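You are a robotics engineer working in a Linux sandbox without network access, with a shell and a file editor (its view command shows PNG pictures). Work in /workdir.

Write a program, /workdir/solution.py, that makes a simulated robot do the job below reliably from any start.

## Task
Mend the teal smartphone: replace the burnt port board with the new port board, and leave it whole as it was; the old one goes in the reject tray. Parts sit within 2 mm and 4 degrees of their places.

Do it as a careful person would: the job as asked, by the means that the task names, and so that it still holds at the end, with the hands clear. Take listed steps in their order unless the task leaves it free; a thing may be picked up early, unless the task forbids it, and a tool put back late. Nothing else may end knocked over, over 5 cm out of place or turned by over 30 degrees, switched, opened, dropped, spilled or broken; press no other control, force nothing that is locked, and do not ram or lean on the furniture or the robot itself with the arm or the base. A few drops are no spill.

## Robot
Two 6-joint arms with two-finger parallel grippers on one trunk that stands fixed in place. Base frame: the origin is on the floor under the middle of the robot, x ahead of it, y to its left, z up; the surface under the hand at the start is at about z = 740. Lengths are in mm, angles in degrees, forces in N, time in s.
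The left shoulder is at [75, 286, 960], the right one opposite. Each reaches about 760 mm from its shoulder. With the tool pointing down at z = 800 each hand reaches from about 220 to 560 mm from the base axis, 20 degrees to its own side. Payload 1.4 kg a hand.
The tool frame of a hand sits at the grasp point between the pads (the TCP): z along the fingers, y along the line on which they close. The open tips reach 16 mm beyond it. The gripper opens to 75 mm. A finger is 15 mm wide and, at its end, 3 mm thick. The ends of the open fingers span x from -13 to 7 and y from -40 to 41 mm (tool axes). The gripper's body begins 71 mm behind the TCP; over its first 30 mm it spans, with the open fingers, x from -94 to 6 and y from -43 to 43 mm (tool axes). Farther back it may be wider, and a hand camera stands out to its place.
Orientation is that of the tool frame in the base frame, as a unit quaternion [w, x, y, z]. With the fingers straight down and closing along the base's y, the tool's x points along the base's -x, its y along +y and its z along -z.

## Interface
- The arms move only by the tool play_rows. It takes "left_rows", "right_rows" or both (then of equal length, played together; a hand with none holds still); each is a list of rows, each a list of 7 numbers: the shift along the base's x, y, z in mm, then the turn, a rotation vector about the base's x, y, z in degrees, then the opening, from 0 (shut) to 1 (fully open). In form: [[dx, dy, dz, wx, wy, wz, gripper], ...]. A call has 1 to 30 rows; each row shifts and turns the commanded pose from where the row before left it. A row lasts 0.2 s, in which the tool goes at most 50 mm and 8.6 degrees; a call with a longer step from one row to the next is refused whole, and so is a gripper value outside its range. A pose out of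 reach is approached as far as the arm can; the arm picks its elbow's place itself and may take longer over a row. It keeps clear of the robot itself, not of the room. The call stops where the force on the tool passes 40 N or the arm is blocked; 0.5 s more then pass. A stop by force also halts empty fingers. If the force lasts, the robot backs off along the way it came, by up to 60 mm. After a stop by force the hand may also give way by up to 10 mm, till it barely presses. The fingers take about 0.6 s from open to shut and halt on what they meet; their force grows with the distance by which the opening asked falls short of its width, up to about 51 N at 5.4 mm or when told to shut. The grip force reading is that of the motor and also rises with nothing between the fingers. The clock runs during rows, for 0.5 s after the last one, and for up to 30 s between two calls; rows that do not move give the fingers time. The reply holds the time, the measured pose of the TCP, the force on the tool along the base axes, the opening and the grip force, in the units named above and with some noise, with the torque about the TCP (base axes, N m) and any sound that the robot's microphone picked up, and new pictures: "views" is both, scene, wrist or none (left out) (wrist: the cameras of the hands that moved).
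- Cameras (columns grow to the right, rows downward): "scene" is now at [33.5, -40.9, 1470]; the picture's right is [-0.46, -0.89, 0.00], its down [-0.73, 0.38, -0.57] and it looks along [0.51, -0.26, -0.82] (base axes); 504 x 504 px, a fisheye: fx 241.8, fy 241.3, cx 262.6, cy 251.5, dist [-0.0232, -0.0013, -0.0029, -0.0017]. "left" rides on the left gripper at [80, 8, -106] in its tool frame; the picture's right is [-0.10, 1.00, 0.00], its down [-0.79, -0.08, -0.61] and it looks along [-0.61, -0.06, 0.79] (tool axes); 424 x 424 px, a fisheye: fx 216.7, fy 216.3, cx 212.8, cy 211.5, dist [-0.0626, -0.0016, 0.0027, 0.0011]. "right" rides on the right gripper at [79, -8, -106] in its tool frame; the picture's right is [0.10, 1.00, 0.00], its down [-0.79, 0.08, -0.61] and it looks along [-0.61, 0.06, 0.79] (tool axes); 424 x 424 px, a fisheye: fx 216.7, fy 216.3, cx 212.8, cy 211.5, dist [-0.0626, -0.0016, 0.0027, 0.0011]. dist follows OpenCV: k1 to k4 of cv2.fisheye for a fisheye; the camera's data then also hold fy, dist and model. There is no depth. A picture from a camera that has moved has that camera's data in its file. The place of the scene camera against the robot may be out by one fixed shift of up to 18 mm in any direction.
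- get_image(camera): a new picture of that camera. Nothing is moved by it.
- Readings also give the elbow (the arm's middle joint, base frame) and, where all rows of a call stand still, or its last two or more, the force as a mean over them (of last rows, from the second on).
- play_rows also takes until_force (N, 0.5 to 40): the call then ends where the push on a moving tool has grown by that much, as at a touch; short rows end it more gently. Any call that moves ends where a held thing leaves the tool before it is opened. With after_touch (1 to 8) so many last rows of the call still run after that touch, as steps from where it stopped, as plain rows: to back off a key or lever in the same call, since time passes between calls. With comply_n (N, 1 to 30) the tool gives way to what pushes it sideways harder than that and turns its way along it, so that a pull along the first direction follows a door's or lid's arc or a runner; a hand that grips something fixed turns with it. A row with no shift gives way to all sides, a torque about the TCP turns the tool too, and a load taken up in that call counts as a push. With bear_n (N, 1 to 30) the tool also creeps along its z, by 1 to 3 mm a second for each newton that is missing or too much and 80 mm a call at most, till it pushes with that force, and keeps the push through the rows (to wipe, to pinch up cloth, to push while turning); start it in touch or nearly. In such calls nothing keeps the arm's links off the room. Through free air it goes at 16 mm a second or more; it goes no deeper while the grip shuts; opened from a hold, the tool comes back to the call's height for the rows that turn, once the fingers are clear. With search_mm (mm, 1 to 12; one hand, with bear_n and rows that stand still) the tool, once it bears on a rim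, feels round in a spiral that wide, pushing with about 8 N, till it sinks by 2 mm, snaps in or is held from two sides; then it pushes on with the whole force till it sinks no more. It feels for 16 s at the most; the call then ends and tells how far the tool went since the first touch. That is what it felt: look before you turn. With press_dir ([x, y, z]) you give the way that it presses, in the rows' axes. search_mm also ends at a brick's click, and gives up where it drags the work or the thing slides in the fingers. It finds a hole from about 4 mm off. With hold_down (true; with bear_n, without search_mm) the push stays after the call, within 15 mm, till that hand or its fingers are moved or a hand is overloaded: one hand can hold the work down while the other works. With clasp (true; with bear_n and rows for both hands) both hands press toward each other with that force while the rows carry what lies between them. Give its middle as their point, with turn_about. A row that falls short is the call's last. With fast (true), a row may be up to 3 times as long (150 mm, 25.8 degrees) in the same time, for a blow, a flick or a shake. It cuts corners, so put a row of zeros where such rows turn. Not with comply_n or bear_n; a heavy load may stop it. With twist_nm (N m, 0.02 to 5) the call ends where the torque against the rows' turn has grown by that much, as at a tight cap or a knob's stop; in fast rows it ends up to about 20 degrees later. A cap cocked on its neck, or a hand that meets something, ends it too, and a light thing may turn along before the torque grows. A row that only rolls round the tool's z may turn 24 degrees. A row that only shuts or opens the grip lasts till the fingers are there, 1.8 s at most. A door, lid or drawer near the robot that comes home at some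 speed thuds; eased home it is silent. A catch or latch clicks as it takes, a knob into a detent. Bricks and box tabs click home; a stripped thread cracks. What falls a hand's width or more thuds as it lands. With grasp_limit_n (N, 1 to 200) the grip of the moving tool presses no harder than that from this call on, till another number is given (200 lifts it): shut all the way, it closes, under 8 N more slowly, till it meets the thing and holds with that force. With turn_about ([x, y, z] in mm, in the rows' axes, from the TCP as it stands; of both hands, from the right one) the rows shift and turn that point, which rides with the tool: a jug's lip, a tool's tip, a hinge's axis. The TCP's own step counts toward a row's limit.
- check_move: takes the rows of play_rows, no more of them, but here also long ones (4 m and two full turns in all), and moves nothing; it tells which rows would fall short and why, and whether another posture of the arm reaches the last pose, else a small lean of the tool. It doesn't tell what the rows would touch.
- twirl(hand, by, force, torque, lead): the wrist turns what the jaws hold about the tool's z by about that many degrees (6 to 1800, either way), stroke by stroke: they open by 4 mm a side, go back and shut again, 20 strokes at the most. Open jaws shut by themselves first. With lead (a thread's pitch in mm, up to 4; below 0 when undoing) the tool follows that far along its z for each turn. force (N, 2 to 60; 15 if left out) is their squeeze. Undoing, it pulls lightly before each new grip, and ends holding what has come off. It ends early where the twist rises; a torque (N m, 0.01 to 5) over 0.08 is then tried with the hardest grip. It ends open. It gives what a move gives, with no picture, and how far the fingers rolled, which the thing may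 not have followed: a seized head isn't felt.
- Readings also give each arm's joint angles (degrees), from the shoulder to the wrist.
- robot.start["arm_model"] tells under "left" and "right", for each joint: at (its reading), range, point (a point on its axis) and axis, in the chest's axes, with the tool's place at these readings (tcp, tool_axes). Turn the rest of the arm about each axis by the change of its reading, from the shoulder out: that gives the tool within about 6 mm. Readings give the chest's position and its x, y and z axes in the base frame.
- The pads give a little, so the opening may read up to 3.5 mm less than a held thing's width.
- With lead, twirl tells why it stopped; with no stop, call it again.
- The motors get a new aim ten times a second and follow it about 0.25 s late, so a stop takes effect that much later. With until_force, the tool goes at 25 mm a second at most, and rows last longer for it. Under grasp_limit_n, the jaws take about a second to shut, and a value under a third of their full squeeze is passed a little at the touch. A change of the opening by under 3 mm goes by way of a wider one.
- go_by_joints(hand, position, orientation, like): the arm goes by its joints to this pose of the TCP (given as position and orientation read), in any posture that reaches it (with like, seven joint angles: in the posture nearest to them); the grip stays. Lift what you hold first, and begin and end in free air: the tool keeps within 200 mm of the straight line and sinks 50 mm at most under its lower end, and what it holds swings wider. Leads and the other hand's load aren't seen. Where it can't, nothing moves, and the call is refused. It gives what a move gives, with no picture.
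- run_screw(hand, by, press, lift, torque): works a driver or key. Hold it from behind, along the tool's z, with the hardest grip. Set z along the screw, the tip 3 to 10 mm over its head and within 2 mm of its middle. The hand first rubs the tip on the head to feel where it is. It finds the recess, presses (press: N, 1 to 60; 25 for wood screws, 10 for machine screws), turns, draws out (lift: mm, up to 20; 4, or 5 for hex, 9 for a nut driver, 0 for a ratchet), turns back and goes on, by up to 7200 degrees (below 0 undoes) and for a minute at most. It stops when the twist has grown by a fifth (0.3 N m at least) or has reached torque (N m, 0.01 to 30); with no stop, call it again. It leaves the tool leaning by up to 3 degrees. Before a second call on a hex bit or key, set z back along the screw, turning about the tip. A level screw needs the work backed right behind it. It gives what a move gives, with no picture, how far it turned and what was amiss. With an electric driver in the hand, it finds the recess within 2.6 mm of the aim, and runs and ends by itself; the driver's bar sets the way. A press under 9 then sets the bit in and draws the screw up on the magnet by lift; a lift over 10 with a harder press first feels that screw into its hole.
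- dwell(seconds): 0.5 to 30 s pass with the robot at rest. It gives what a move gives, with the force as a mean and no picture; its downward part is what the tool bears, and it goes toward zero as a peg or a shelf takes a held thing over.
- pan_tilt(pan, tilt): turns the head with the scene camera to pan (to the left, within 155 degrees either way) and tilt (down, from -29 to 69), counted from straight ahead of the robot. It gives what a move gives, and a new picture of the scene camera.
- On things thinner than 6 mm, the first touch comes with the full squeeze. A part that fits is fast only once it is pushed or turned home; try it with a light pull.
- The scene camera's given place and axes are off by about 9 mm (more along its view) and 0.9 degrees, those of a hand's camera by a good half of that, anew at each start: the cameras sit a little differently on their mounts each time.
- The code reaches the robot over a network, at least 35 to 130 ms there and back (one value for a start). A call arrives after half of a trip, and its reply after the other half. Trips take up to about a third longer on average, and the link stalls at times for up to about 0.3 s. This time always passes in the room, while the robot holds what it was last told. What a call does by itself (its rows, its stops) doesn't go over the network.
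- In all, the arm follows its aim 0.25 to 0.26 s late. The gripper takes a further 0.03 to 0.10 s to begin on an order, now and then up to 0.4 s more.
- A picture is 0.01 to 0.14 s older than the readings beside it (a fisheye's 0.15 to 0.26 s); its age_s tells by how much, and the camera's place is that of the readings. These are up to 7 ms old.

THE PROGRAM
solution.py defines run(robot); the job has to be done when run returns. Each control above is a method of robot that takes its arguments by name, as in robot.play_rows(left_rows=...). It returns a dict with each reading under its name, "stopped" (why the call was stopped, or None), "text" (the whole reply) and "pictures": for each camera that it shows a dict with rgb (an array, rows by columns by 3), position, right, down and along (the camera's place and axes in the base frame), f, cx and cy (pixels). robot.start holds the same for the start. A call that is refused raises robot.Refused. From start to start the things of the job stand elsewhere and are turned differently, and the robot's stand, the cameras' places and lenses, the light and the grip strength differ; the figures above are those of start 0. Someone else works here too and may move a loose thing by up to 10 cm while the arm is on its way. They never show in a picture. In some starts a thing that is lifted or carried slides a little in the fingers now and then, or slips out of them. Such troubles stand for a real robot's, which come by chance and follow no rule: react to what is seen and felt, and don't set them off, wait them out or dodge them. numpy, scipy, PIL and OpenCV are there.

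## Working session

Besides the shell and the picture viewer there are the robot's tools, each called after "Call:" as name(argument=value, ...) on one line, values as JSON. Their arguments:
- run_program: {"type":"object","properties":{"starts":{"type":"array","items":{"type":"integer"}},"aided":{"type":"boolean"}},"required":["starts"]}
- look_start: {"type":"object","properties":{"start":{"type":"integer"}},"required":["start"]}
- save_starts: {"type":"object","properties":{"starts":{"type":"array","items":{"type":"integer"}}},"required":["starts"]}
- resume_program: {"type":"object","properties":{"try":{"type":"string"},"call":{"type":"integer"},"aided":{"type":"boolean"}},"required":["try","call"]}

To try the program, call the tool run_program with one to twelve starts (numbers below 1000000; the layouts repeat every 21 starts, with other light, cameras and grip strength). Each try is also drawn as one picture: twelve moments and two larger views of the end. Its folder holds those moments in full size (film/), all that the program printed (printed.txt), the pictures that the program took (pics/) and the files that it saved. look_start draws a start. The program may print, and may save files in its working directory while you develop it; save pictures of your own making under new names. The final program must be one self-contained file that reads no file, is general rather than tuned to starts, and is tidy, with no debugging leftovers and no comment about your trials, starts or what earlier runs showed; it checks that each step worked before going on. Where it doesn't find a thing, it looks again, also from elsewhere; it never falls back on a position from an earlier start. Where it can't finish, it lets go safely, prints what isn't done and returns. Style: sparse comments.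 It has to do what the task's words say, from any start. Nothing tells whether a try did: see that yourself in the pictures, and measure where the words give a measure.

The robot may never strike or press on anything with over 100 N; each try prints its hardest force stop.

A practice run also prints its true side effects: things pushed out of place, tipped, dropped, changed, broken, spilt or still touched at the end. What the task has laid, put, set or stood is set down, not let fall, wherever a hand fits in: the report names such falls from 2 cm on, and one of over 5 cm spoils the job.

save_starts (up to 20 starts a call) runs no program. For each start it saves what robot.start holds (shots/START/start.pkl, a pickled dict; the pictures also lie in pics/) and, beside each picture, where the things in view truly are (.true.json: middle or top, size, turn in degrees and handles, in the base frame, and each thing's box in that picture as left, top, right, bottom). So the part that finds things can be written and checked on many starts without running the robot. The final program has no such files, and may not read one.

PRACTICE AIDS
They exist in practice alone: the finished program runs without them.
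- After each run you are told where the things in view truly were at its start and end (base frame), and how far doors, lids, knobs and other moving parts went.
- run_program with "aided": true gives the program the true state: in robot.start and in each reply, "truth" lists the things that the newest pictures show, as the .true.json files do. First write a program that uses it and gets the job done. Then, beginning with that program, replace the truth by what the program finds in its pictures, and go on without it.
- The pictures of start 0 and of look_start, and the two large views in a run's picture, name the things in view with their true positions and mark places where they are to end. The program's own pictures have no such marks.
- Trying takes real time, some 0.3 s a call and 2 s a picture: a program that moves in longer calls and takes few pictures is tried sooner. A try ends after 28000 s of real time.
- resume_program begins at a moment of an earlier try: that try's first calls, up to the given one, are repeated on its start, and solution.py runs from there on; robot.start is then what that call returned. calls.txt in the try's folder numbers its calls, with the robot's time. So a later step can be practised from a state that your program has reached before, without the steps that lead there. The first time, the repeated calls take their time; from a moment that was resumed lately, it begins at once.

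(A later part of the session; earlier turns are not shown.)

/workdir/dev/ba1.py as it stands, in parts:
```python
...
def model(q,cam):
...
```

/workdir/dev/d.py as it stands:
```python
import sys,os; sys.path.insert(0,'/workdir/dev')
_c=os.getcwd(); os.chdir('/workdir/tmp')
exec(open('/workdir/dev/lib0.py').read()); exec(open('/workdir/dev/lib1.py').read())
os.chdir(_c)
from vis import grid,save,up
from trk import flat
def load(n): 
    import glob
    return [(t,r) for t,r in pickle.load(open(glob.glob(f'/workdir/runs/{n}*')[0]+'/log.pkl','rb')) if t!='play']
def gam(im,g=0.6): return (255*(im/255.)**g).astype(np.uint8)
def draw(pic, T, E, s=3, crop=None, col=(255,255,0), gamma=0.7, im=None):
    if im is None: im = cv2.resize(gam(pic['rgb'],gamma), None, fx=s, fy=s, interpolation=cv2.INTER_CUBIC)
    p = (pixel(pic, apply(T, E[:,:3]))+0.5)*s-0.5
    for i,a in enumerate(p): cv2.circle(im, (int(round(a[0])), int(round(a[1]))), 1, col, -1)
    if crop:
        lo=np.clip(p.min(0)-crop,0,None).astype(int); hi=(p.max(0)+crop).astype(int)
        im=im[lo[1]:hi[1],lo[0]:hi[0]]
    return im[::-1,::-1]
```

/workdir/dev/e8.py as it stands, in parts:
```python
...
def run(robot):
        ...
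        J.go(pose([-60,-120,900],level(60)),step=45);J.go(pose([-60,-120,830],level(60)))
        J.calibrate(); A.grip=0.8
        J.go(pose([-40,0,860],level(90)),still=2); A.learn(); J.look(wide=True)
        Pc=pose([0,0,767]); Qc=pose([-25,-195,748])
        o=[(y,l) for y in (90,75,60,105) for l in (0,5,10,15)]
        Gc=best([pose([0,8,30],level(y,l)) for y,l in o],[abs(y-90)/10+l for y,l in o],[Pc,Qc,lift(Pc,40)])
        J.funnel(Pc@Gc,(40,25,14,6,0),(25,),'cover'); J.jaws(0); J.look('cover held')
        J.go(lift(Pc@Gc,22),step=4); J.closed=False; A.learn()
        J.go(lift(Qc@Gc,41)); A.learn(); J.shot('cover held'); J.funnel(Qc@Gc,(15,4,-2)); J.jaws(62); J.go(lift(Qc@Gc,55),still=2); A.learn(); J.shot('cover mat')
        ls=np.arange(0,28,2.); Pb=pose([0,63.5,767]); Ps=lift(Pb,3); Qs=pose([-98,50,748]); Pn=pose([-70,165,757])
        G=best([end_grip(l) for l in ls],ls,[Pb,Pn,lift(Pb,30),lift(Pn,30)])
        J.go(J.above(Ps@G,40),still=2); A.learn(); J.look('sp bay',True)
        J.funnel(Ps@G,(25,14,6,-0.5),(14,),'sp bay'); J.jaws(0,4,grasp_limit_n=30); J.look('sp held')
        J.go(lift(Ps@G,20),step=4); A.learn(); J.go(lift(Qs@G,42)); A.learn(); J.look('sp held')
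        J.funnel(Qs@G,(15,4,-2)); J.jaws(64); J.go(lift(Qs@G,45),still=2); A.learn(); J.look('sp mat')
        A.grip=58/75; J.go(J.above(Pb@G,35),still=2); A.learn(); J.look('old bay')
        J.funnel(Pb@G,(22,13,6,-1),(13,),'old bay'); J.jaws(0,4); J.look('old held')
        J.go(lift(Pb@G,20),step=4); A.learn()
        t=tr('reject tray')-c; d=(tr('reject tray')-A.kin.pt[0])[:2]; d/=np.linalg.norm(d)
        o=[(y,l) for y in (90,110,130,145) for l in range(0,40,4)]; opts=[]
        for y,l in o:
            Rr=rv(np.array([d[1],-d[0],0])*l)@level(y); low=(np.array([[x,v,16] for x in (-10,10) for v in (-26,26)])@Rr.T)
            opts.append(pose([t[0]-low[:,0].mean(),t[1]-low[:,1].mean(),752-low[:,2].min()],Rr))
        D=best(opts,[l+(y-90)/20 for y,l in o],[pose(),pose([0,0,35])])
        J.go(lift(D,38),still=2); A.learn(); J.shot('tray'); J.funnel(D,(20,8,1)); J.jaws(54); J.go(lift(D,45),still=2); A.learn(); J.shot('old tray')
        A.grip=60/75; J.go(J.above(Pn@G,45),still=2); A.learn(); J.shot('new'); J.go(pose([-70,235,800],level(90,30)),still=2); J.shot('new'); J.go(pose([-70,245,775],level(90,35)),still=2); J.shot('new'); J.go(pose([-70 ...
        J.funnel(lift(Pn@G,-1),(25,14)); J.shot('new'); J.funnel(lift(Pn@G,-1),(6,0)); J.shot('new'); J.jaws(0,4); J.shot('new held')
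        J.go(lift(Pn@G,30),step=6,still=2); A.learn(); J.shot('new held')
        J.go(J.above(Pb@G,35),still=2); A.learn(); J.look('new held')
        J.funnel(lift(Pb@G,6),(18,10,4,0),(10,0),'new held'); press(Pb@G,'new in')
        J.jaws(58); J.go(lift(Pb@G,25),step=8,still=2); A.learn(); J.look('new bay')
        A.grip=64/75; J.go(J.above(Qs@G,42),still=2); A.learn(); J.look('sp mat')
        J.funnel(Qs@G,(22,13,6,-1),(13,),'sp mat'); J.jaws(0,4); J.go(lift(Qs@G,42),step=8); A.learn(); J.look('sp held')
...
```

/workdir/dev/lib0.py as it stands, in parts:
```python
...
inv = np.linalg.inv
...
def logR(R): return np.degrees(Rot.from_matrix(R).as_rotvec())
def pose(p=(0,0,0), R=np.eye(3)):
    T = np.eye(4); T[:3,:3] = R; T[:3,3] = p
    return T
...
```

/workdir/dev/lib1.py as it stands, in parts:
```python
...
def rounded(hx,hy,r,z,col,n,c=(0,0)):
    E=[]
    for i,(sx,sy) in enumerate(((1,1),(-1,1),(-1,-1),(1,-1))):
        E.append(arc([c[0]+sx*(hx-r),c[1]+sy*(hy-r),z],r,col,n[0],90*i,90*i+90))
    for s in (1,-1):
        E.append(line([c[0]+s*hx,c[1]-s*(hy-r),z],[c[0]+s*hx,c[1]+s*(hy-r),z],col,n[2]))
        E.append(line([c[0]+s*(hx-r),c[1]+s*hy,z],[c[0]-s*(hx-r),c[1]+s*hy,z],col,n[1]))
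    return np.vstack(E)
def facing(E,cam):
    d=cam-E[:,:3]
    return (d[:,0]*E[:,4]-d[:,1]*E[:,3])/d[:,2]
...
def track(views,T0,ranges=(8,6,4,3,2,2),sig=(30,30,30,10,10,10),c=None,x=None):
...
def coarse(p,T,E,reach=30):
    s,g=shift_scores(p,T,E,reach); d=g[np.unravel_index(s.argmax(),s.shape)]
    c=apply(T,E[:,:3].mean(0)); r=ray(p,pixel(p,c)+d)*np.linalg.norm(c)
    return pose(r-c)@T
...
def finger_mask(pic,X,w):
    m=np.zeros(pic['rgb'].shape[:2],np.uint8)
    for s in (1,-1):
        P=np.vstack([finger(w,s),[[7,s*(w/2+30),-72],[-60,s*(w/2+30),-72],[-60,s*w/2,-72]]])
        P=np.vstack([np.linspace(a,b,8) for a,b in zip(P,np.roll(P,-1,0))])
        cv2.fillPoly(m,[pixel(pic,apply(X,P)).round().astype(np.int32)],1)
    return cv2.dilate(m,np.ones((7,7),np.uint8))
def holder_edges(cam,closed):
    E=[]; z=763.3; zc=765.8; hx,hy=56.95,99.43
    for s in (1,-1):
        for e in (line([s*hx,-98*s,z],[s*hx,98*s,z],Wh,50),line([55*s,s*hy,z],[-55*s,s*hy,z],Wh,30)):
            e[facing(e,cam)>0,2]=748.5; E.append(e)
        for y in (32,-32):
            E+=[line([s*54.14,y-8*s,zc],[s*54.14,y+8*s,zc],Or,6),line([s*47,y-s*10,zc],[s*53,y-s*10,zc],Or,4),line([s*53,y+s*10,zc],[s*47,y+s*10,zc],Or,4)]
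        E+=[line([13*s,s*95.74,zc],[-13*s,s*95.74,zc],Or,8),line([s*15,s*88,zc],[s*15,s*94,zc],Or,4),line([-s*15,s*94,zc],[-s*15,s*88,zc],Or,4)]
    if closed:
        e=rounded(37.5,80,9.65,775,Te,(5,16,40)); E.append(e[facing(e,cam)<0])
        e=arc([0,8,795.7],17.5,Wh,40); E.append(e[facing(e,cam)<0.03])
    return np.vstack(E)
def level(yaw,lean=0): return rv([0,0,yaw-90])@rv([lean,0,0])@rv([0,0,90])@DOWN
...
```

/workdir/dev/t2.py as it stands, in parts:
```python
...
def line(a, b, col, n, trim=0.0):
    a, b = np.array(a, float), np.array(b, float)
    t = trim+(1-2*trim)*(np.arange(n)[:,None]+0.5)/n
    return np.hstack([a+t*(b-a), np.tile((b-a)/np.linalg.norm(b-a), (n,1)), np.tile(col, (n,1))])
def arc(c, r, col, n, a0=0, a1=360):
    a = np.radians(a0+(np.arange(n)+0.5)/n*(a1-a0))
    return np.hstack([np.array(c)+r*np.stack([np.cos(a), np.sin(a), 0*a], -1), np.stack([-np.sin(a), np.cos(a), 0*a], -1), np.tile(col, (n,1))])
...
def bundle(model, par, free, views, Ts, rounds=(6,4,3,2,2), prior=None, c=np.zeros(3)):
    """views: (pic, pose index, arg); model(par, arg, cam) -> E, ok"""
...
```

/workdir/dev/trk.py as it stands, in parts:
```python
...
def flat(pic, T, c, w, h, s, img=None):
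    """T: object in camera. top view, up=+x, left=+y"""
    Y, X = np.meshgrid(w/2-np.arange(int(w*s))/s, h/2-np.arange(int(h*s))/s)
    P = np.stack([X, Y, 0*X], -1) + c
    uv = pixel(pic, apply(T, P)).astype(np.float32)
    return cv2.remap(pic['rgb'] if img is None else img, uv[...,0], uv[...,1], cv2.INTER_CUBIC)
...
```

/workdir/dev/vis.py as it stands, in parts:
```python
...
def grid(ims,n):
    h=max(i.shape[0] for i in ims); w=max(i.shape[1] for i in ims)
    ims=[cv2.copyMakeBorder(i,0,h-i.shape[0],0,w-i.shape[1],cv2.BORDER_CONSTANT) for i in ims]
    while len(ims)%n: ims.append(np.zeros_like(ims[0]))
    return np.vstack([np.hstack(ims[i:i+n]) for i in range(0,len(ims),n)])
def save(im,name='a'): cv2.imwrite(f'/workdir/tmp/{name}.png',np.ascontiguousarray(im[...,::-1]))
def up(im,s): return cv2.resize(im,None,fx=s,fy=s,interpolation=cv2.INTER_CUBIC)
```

```bash
cd /workdir; python - <<'EOF'
exec(open('dev/d.py').read())
def topv(p,T,c,w,h,s): return np.rot90(flat(p,T,np.array(c,float),h,w,s),-1)
ims=[]
for n,c in (('012_start5',(405,-115)),('012_start10',(405,-215))):
    L=load(n); V=[r for t,r in L if t=='new']
    for r in (V[0],V[1],V[2]):
        T=r['X']@inv(r['tool'])@r['Hw']; print(inv(T)[:3,3])
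        ims.append(gam(topv(r['pic'],T,[-70,165,760],64,48,8),0.7))
save(grid(ims,3))
EOF
```

```text
[-62.2   79.84 933.14]
[-70.37 111.17 858.93]
[-69.63 117.7  826.38]
[-47.11  80.98 930.44]
[-57.6  114.77 858.87]
[-57.49 120.48 822.83]
```

View /workdir/tmp/a.png

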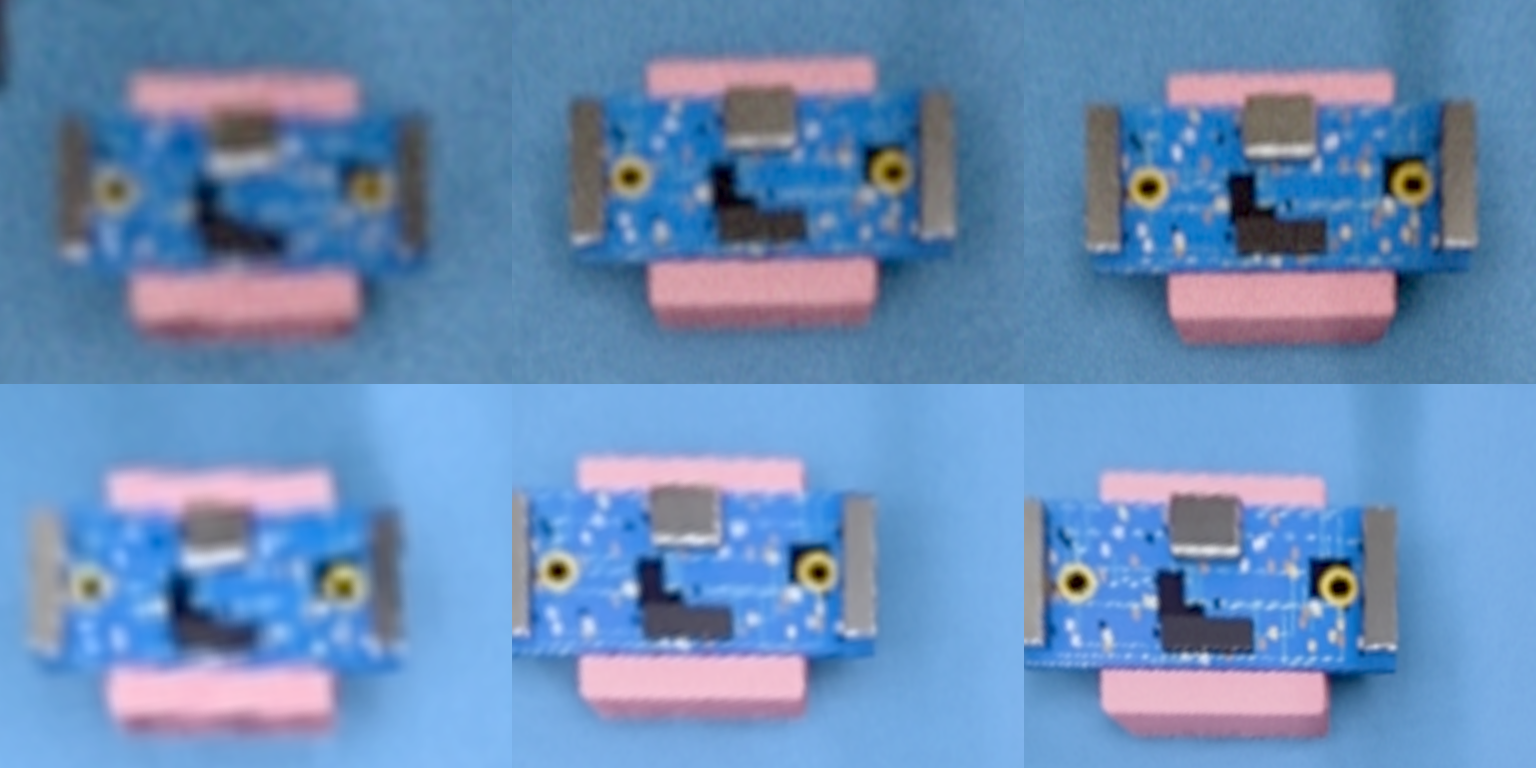

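```bash
cd /workdir; python - <<'EOF'
exec(open('dev/d.py').read())
def topv(p,T,c,w,h,s): return np.rot90(flat(p,T,np.array(c,float),h,w,s),-1)
ims=[]
for n in ('012_start5','012_start10'):
    L=load(n); r=[r for t,r in L if t=='sp mat'][2]
    im=draw(r['pic'],r['H'],holder_edges(inv(r['H'])[:3,3],0),s=2,col=(255,0,255),gamma=0.9)
    ims.append(im[300:830,330:830])
    r=[r for t,r in L if t=='sp mat'][0]
    ims.append(gam(topv(r['pic'],r['H'],[-98,50,752],62,62,8),0.6))
    r=[r for t,r in L if t=='new held'][3]
    ims.append(up(gam(r['pic']['rgb'],0.7)[::-1,::-1][165:290,150:275],4))
save(grid(ims,3))
EOF
```

```text
(no output)
```

View /workdir/tmp/a.png

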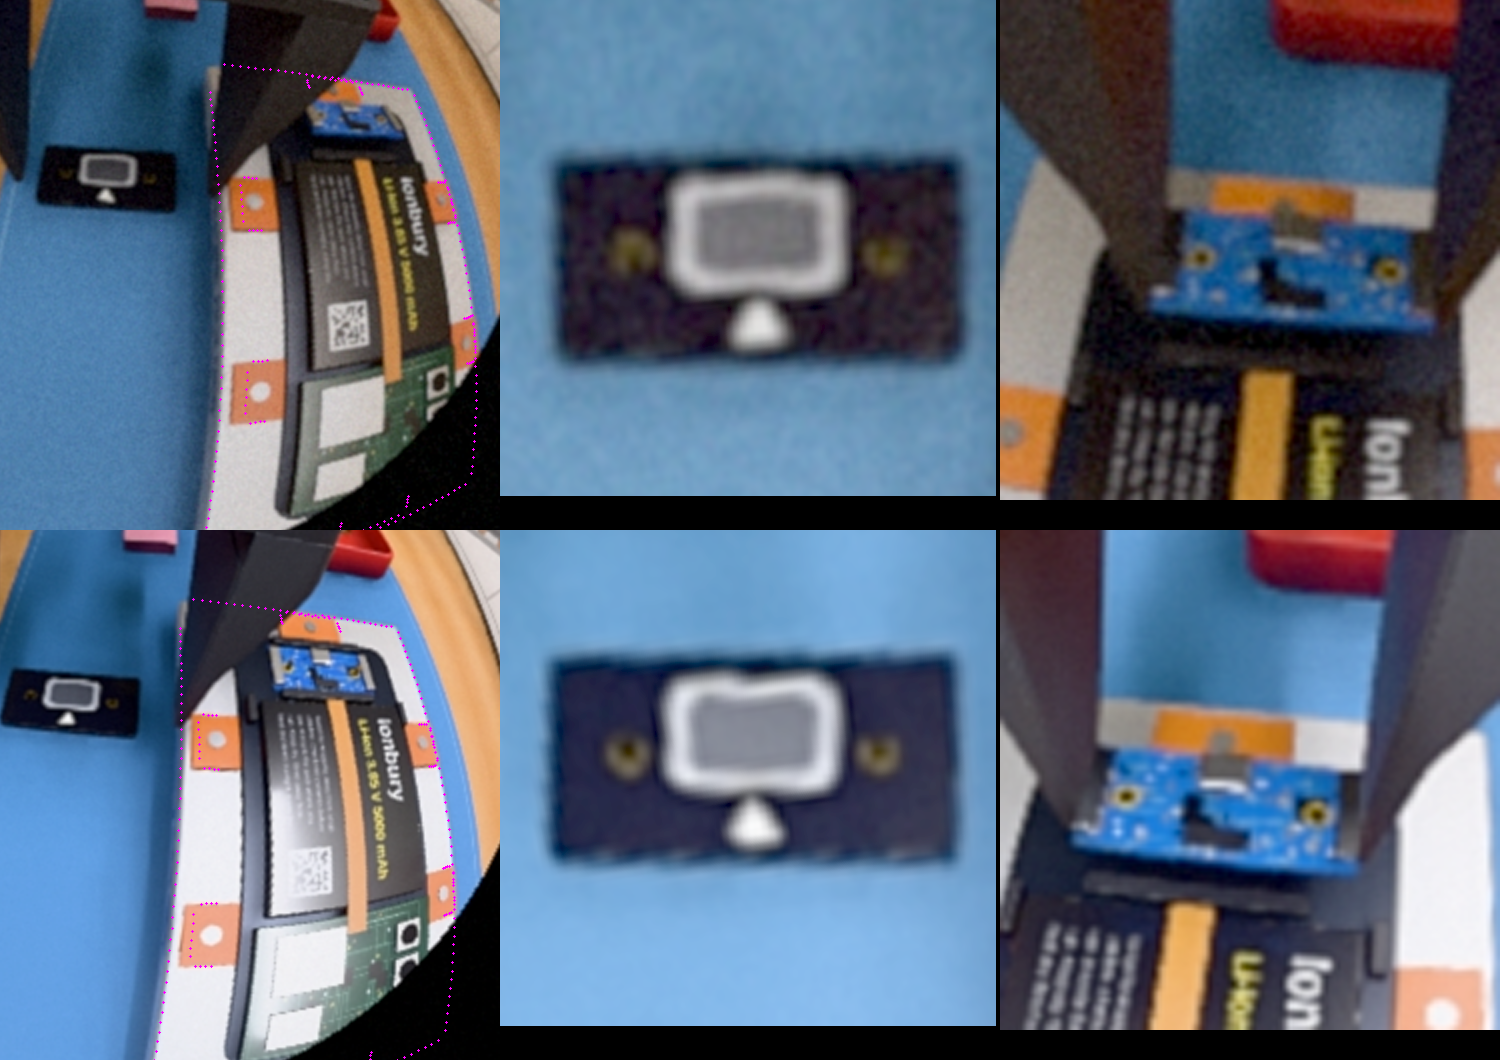

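```bash
cd /workdir; python - <<'EOF'
s=open('dev/lib1.py').read()
s=s.replace("e[facing(e,cam)>0,2]=748.5; E.append(e)","E.append(e)")
open('dev/lib1.py','w').write(s)
exec(open('dev/d.py').read())
def topv(p,T,c,w,h,s): return np.rot90(flat(p,T,np.array(c,float),h,w,s),-1)
L=load('012_start5'); ims=[]
r=[r for t,r in L if t=='cover'][0]; ims.append(gam(topv(r['pic'],r['H'],[0,-40,775],90,100,6),0.8))
r=[r for t,r in L if t=='old bay'][0]; ims.append(gam(topv(r['pic'],r['H'],[0,63.5,770],54,60,10),0.6))
r=[r for t,r in L if t=='old tray'][0]; ims.append(up(gam(r['pic']['rgb'],0.8)[::-1,::-1][110:350,100:340],2.5))
L=load('012_start10')
r=[r for t,r in L if t=='cover mat'][0]; ims.append(up(gam(r['pic']['rgb'],0.8)[::-1,::-1][160:400,100:340],2.5))
r=[r for t,r in L if t=='old bay'][0]; ims.append(gam(topv(r['pic'],r['H'],[0,63.5,770],54,60,10),0.6))
r=[r for t,r in L if t=='tray'][0]; ims.append(up(gam(r['pic']['rgb'],0.8)[::-1,::-1][110:350,100:340],2.5))
save(grid(ims,3))
EOF
```

```text
(no output)
```

View /workdir/tmp/a.png

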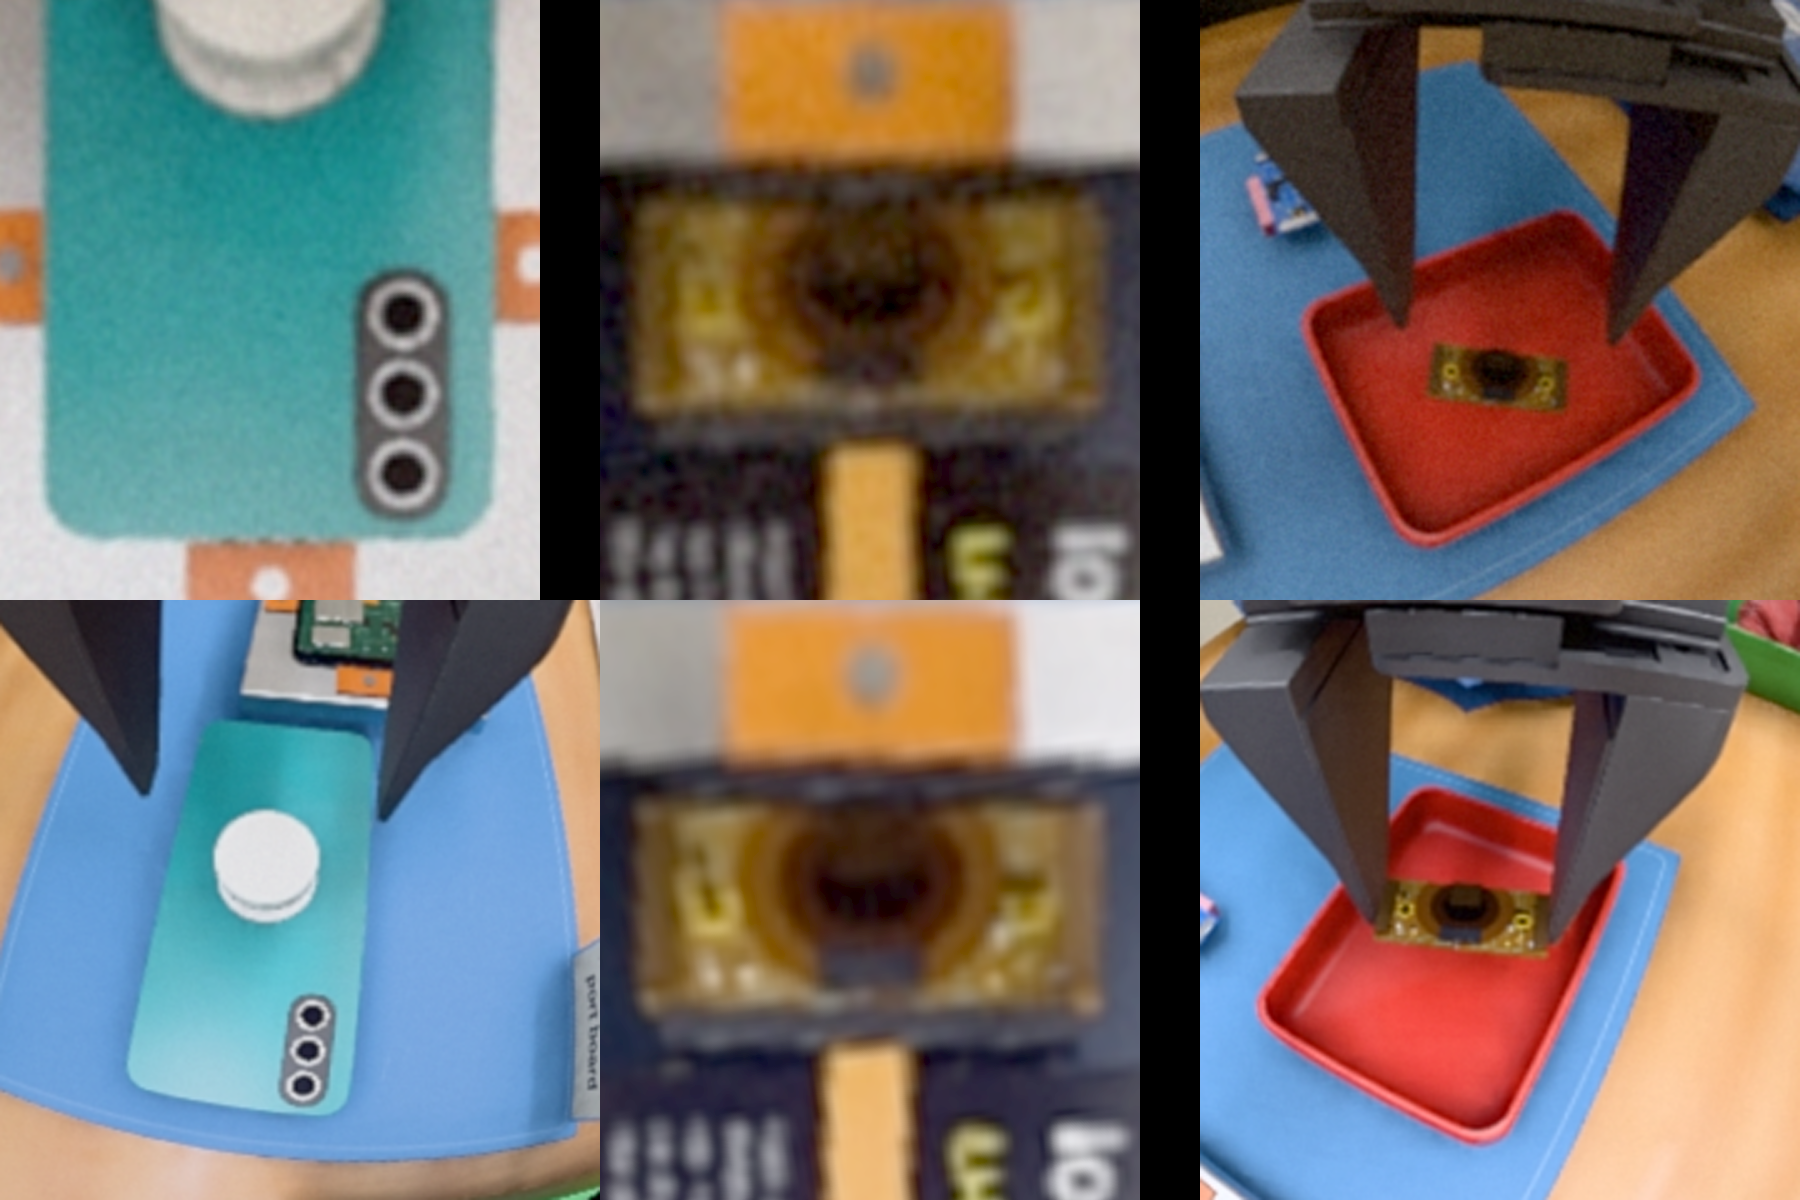

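```bash
cd /workdir; cat > dev/pm.py <<'EOF'
exec(open('/workdir/dev/d.py').read())
import t2
LIGHT=np.array([0.35,0.35,0.35]); TEAL=np.array([-0.6,1,-0.55]); BLUE=np.array([-1.,0,1]); YELLOW=np.array([0.2,0.8,-1]); RED=np.array([1.,-1,0])
def poly(pts,z,col,ns,trim=0.1,close=True):
    P=[(x,y,z) for x,y in pts]
    return np.vstack([line(a,b,col,n,trim) for a,b,n in zip(P,P[1:]+P[:1],ns) if n])
def rect(x0,x1,y0,y1,z,col,ns): return poly([(x0,y0),(x1,y0),(x1,y1),(x0,y1)],z,col,ns)
def solid(E,z0,cam):
    E=E.copy(); E[facing(E,cam)>0,2]=z0; return E
def speaker(q,arg,cam):
    z=q['z']
    E=[solid(rect(-q['hx'],q['hx'],-q['hy'],q['hy'],4,-LIGHT,(16,8,16,8)),0,cam),
       rounded(q['gx'],q['gy'],q['gr'],z,LIGHT,(2,8,4),(0,q['gc'])),
       rounded(q['ix'],q['iy'],1.5,z,-LIGHT,(1,6,3),(0,q['ic'])),
       poly([(-q['tx'],q['t0']),(q['tx'],q['t0']),(0,q['t1'])],z,LIGHT,(3,3,3),0.2)]
    E+=[arc([s*q['px'],q['py'],4],q['pr'],YELLOW,6) for s in (1,-1)]
    E=np.vstack(E); return E,np.ones(len(E))
SP=dict(z=4,hx=26,hy=13,gx=11.3,gy=7.7,gr=3,gc=3,ix=7.5,iy=4.3,ic=3,tx=4.2,t0=-11.5,t1=-4.2,px=16,py=0,pr=2.6)
def newb(q,arg,cam):
    E=[solid(line([-22,-q['hy'],3],[22,-q['hy'],3],BLUE,16),0,cam),solid(line([18,q['hy'],3],[5,q['hy'],3],BLUE,5),0,cam),solid(line([-5,q['hy'],3],[-18,q['hy'],3],BLUE,5),0,cam)]
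    for s in (1,-1):
        E+=[arc([s*16,q['py'],q['pz']],q['pr'],YELLOW,10),arc([s*16,q['py'],q['pz']],q['pi'],-LIGHT,6),
            line([s*q['sx'],-8*s,q['sz']],[s*q['sx'],8*s,q['sz']],BLUE,8),solid(line([s*q['hx'],-8*s,q['sz']],[s*q['hx'],8*s,q['sz']],-BLUE,8),0,cam)]
    E.append(rect(-q['ux'],q['ux'],q['u0'],10,q['uz'],-BLUE,(4,3,0,3)))
    E.append(poly([(q['l0'],q['m0']),(q['l1'],q['m0']),(q['l1'],q['m1']),(0,q['m1']),(q['l2'],-3),(q['l2'],q['m2']),(q['l0'],q['m2'])],q['lz'],[0,-0.4,-0.7],(5,2,3,0,2,1,5)))
    E=np.vstack(E); return E,np.ones(len(E))
NB=dict(hy=10,hx=23,py=0,pz=3,pr=2.5,pi=1.2,sx=19,sz=3.5,ux=4.3,u0=3,uz=3.8,l0=-5.8,l1=5.3,l2=-3,m0=-8.5,m1=-4.5,m2=1.3,lz=3)
def old(q,arg,cam):
    E=[solid(poly([(-9,q['hy']),(-q['hx'],q['hy']),(-q['hx'],-q['hy']),(q['hx'],-q['hy']),(q['hx'],q['hy']),(9,q['hy'])],3,YELLOW,(6,8,16,8,6,0)),0,cam)]
    E+=[arc([s*16,0,3],q['pr'],YELLOW,6) for s in (1,-1)]
    E.append(arc([0,q['by'],3],q['br'],-LIGHT,10,-40,30)); E.append(arc([0,q['by'],3],q['br'],-LIGHT,10,150,220))
    E=np.vstack(E); return E,np.ones(len(E))
OB=dict(hx=23,hy=10,pr=2.5,by=3,br=11)
def cover(q,arg,cam):
    E=[solid(rounded(q['hx'],q['hy'],q['r'],8,TEAL,(4,12,28)),q['z0'],cam)]
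    k=arc([0,q['ky'],q['kz']],q['kr'],-TEAL,32); ok=[np.ones(len(E[0])),facing(k,cam)<0.03]; E.append(k)
    k=arc([0,q['ky'],q['bz']],q['br'],-TEAL,32); ok.append(facing(k,cam)>0.2); E.append(k)
    k=rounded(q['iw'],q['ih'],q['iw'],q['iz'],-TEAL,(3,0,8),(q['ix'],q['iy'])) if 0 else np.vstack([arc([q['ix'],q['iy']+q['ih'],q['iz']],q['iw'],-TEAL,6,0,180),arc([q['ix'],q['iy']-q['ih'],q['iz']],q['iw'],-TEAL,6,180,360)]+[line([q['ix']+s*q['iw'],q['iy']-s*q['ih'],q['iz']],[q['ix']+s*q['iw'],q['iy']+s*q['ih'],q['iz']],-TEAL,8) for s in (1,-1)])
    ok.append(np.ones(len(k))); E.append(k)
    return np.vstack(E),np.concatenate(ok)
CV=dict(hx=37.5,hy=80,r=9.65,z0=2,ky=8,kz=28.7,kr=17.5,bz=8,br=17.5,ix=22,iy=-56,ih=13.2,iw=7.5,iz=8.5)
def tray(q,arg,cam):
    E=rounded(q['hx'],q['hy'],q['r'],22,RED,(3,14,18)); B=rounded(q['bx'],q['by'],q['r'],q['z0'],RED,(3,14,18))
    f=facing(E,cam)>0.1; E[f]=B[f]
    return E,np.ones(len(E))
TR=dict(hx=42.5,hy=55,r=10,bx=42.5,by=55,z0=0.5)
def gather(sel,model,par,wide=14):
    V=[];Ts=[]
    for n,tags,P in sel:
        for t,r in load(n):
            if t not in tags: continue
            p=r['pic']; p['mask']=finger_mask(p,r['X'],r['rep']['right_width'])
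            if P is None: T=r['X']@inv(tags[t])
            elif 'H' in r: T=r['H']@P
            else: T=r['X']@inv(r['tool'])@r['Hw']@P
            E,ok=model(par,0,inv(T)[:3,3]); E=E[ok>0]
            T=coarse(p,T,E,wide); T,g=track([(p,E)],T,(4,3,2,2),(10,10,4,1.5,1.5,5))
            print(n,t,round(g,2),end='; ')
            if g>0.5: V.append((p,len(V),0)); Ts.append(T)
    print(); return V,Ts
def fit(sel,model,par,fixed,wide=14):
    V,Ts=gather(sel,model,par,wide); T0=list(Ts)
    pr=lambda k,T:0.25*logR(T0[k][:3,:3].T@T[:3,:3])/1.0
    par,Ts=t2.bundle(model,par,[k for k in par if k not in fixed],V,Ts,(3,2,2,2),pr)
    ims=[]
    for i in np.linspace(0,len(V)-1,4).astype(int):
        E,ok=model(par,0,inv(Ts[i])[:3,3]); im=draw(V[i][0],Ts[i],E[ok>0],5,25,col=(255,0,255)); ims.append(cv2.resize(im,(400,int(400*im.shape[0]/im.shape[1])),interpolation=cv2.INTER_AREA)[:400])
    return ims
if __name__=='__main__':
    G=pose([0,0,16],level(90)); runs=('012_start5','012_start10')
    ims=[]
    ims+=fit([(n,{'sp mat':0},pose([-98,50,748])) for n in runs]+[('009',{'sp':0},pose([-100,60,748]))]+[('012_start5',{'sp held':G},None),('008',{'bay':G},None)],speaker,SP,('z','px'))
    ims+=fit([(n,{'new':0},pose([-70,165,757])) for n in runs]+[(n,{'new held':G@pose([0,0,-1])},None) for n in runs],newb,NB,('pz',),22)
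    ims+=fit([(n,{'old bay':0},pose([0,63.5,767])) for n in runs]+[('009',{'lift':G,'bay':G},None)],old,OB,())
    ims+=fit([(n,{'cover':0,'v':0},pose([0,0,767])) for n in runs]+[(n,{'cover mat':0},pose([-25,-195,748])) for n in runs[:1]]+[('012_start5',{'cover held':pose([0,8,30],level(90))},None)],cover,CV,('hx','hy'))
    ims+=fit([(n,{'tray':0,'old tray':0},pose([35,205,748])) for n in runs]+[('008',{'bay':0},pose([35,205,748]))],tray,TR,('hx',),22)
    save(grid(ims,4))
EOF
python dev/pm.py
```

```text
012_start5 sp mat 0.84; 012_start5 sp mat 0.87; 012_start5 sp mat 0.72; 012_start10 sp mat 0.78; 012_start10 sp mat 0.78; 012_start10 sp mat 0.73; 009 sp 0.21; 009 sp 0.75; 009 sp 0.85; 012_start5 sp held 0.64; 012_start5 sp held 0.7; 012_start5 sp held 0.73; 012_start5 sp held 0.62; 012_start5 sp held 0.54; 012_start5 sp held 0.59; 008 bay 0.69; 008 bay 0.76; 008 bay 0.73; 
2 mad 0.134 inl 0.98
{'hx': (26.16, 0.06), 'hy': (12.85, 0.04), 'gx': (10.81, 0.03), 'gy': (7.23, 0.03), 'gr': (4.02, 0.08), 'gc': (2.63, 0.02), 'ix': (8.01, 0.02), 'iy': (4.68, 0.02), 'ic': (2.54, 0.02), 'tx': (4.18, 0.08), 't0': (-11.2, 0.06), 't1': (-5.62, 0.11), 'py': (0.01, 0.04), 'pr': (2.37, 0.03)}
012_start5 new 0.83; 012_start5 new 0.7; 012_start5 new 0.64; 012_start5 new 0.76; 012_start5 new 0.73; 012_start10 new 0.83; 012_start10 new 0.69; 012_start10 new 0.49; 012_start10 new 0.77; 012_start10 new 0.73; 012_start5 new held 0.72; 012_start5 new held 0.71; 012_start5 new held 0.78; 012_start5 new held 0.86; 012_start5 new held 0.83; 012_start10 new held 0.74; 012_start10 new held 0.68; 012_start10 new held 0.79; 012_start10 new held 0.77; 012_start10 new held 0.75; 
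2 mad 0.19 inl 0.91
{'hy': (9.73, 0.02), 'hx': (23.48, 0.05), 'py': (-0.41, 0.02), 'pr': (2.32, 0.01), 'pi': (1.04, 0.01), 'sx': (19.38, 0.04), 'sz': (3.72, 0.16), 'ux': (4.52, 0.02), 'u0': (0.74, 0.17), 'uz': (4.79, 0.23), 'l0': (-6.21, 0.03), 'l1': (5.45, 0.03), 'l2': (-2.98, 0.03), 'm0': (-8.98, 0.14), 'm1': (-4.8, 0.15), 'm2': (1.22, 0.16), 'lz': (3.19, 0.23)}
012_start5 old bay 0.58; 012_start5 old bay 0.58; 012_start10 old bay 0.58; 012_start10 old bay 0.54; 009 lift 0.59; 009 lift 0.61; 009 lift 0.54; 009 bay 0.69; 009 bay 0.58; 009 bay 0.3; 009 bay 0.45; 009 lift 0.58; 
2 mad 0.254 inl 0.82
{'hx': (24.13, 0.1), 'hy': (10.75, 0.06), 'pr': (3.26, 0.05), 'by': (3.64, 0.09), 'br': (13.08, 0.05)}
012_start5 v 0.75; 012_start5 cover 0.91; 012_start10 v 0.84; 012_start10 cover 0.98; 012_start5 cover mat 0.81; 012_start5 cover mat 0.81; 012_start5 cover held 0.92; 012_start5 cover held 0.78; 012_start5 cover held 0.78; 012_start5 cover held 0.9; 012_start5 cover held 0.83; 012_start5 cover held 0.89; 
2 mad 0.198 inl 0.88
{'r': (9.63, 0.09), 'z0': (13.36, 3.89), 'ky': (8.86, 0.19), 'kz': (27.35, 0.28), 'kr': (17.87, 0.05), 'bz': (8.05, 0.43), 'br': (18.34, 0.11), 'ix': (21.97, 0.07), 'iy': (-56.09, 0.07), 'ih': (12.81, 0.07), 'iw': (7.42, 0.04), 'iz': (7.65, 0.42)}
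012_start5 tray 0.98; 012_start5 old tray 0.98; 012_start10 tray 0.97; 012_start10 old tray 0.95; 008 bay 0.86; 008 bay 0.75; 008 bay 0.89; 
2 mad 0.088 inl 0.97
{'hy': (55.11, 0.1), 'r': (10.8, 0.15), 'bx': (43.01, 0.29), 'by': (52.69, 0.26), 'z0': (1.76, 0.88)}
```

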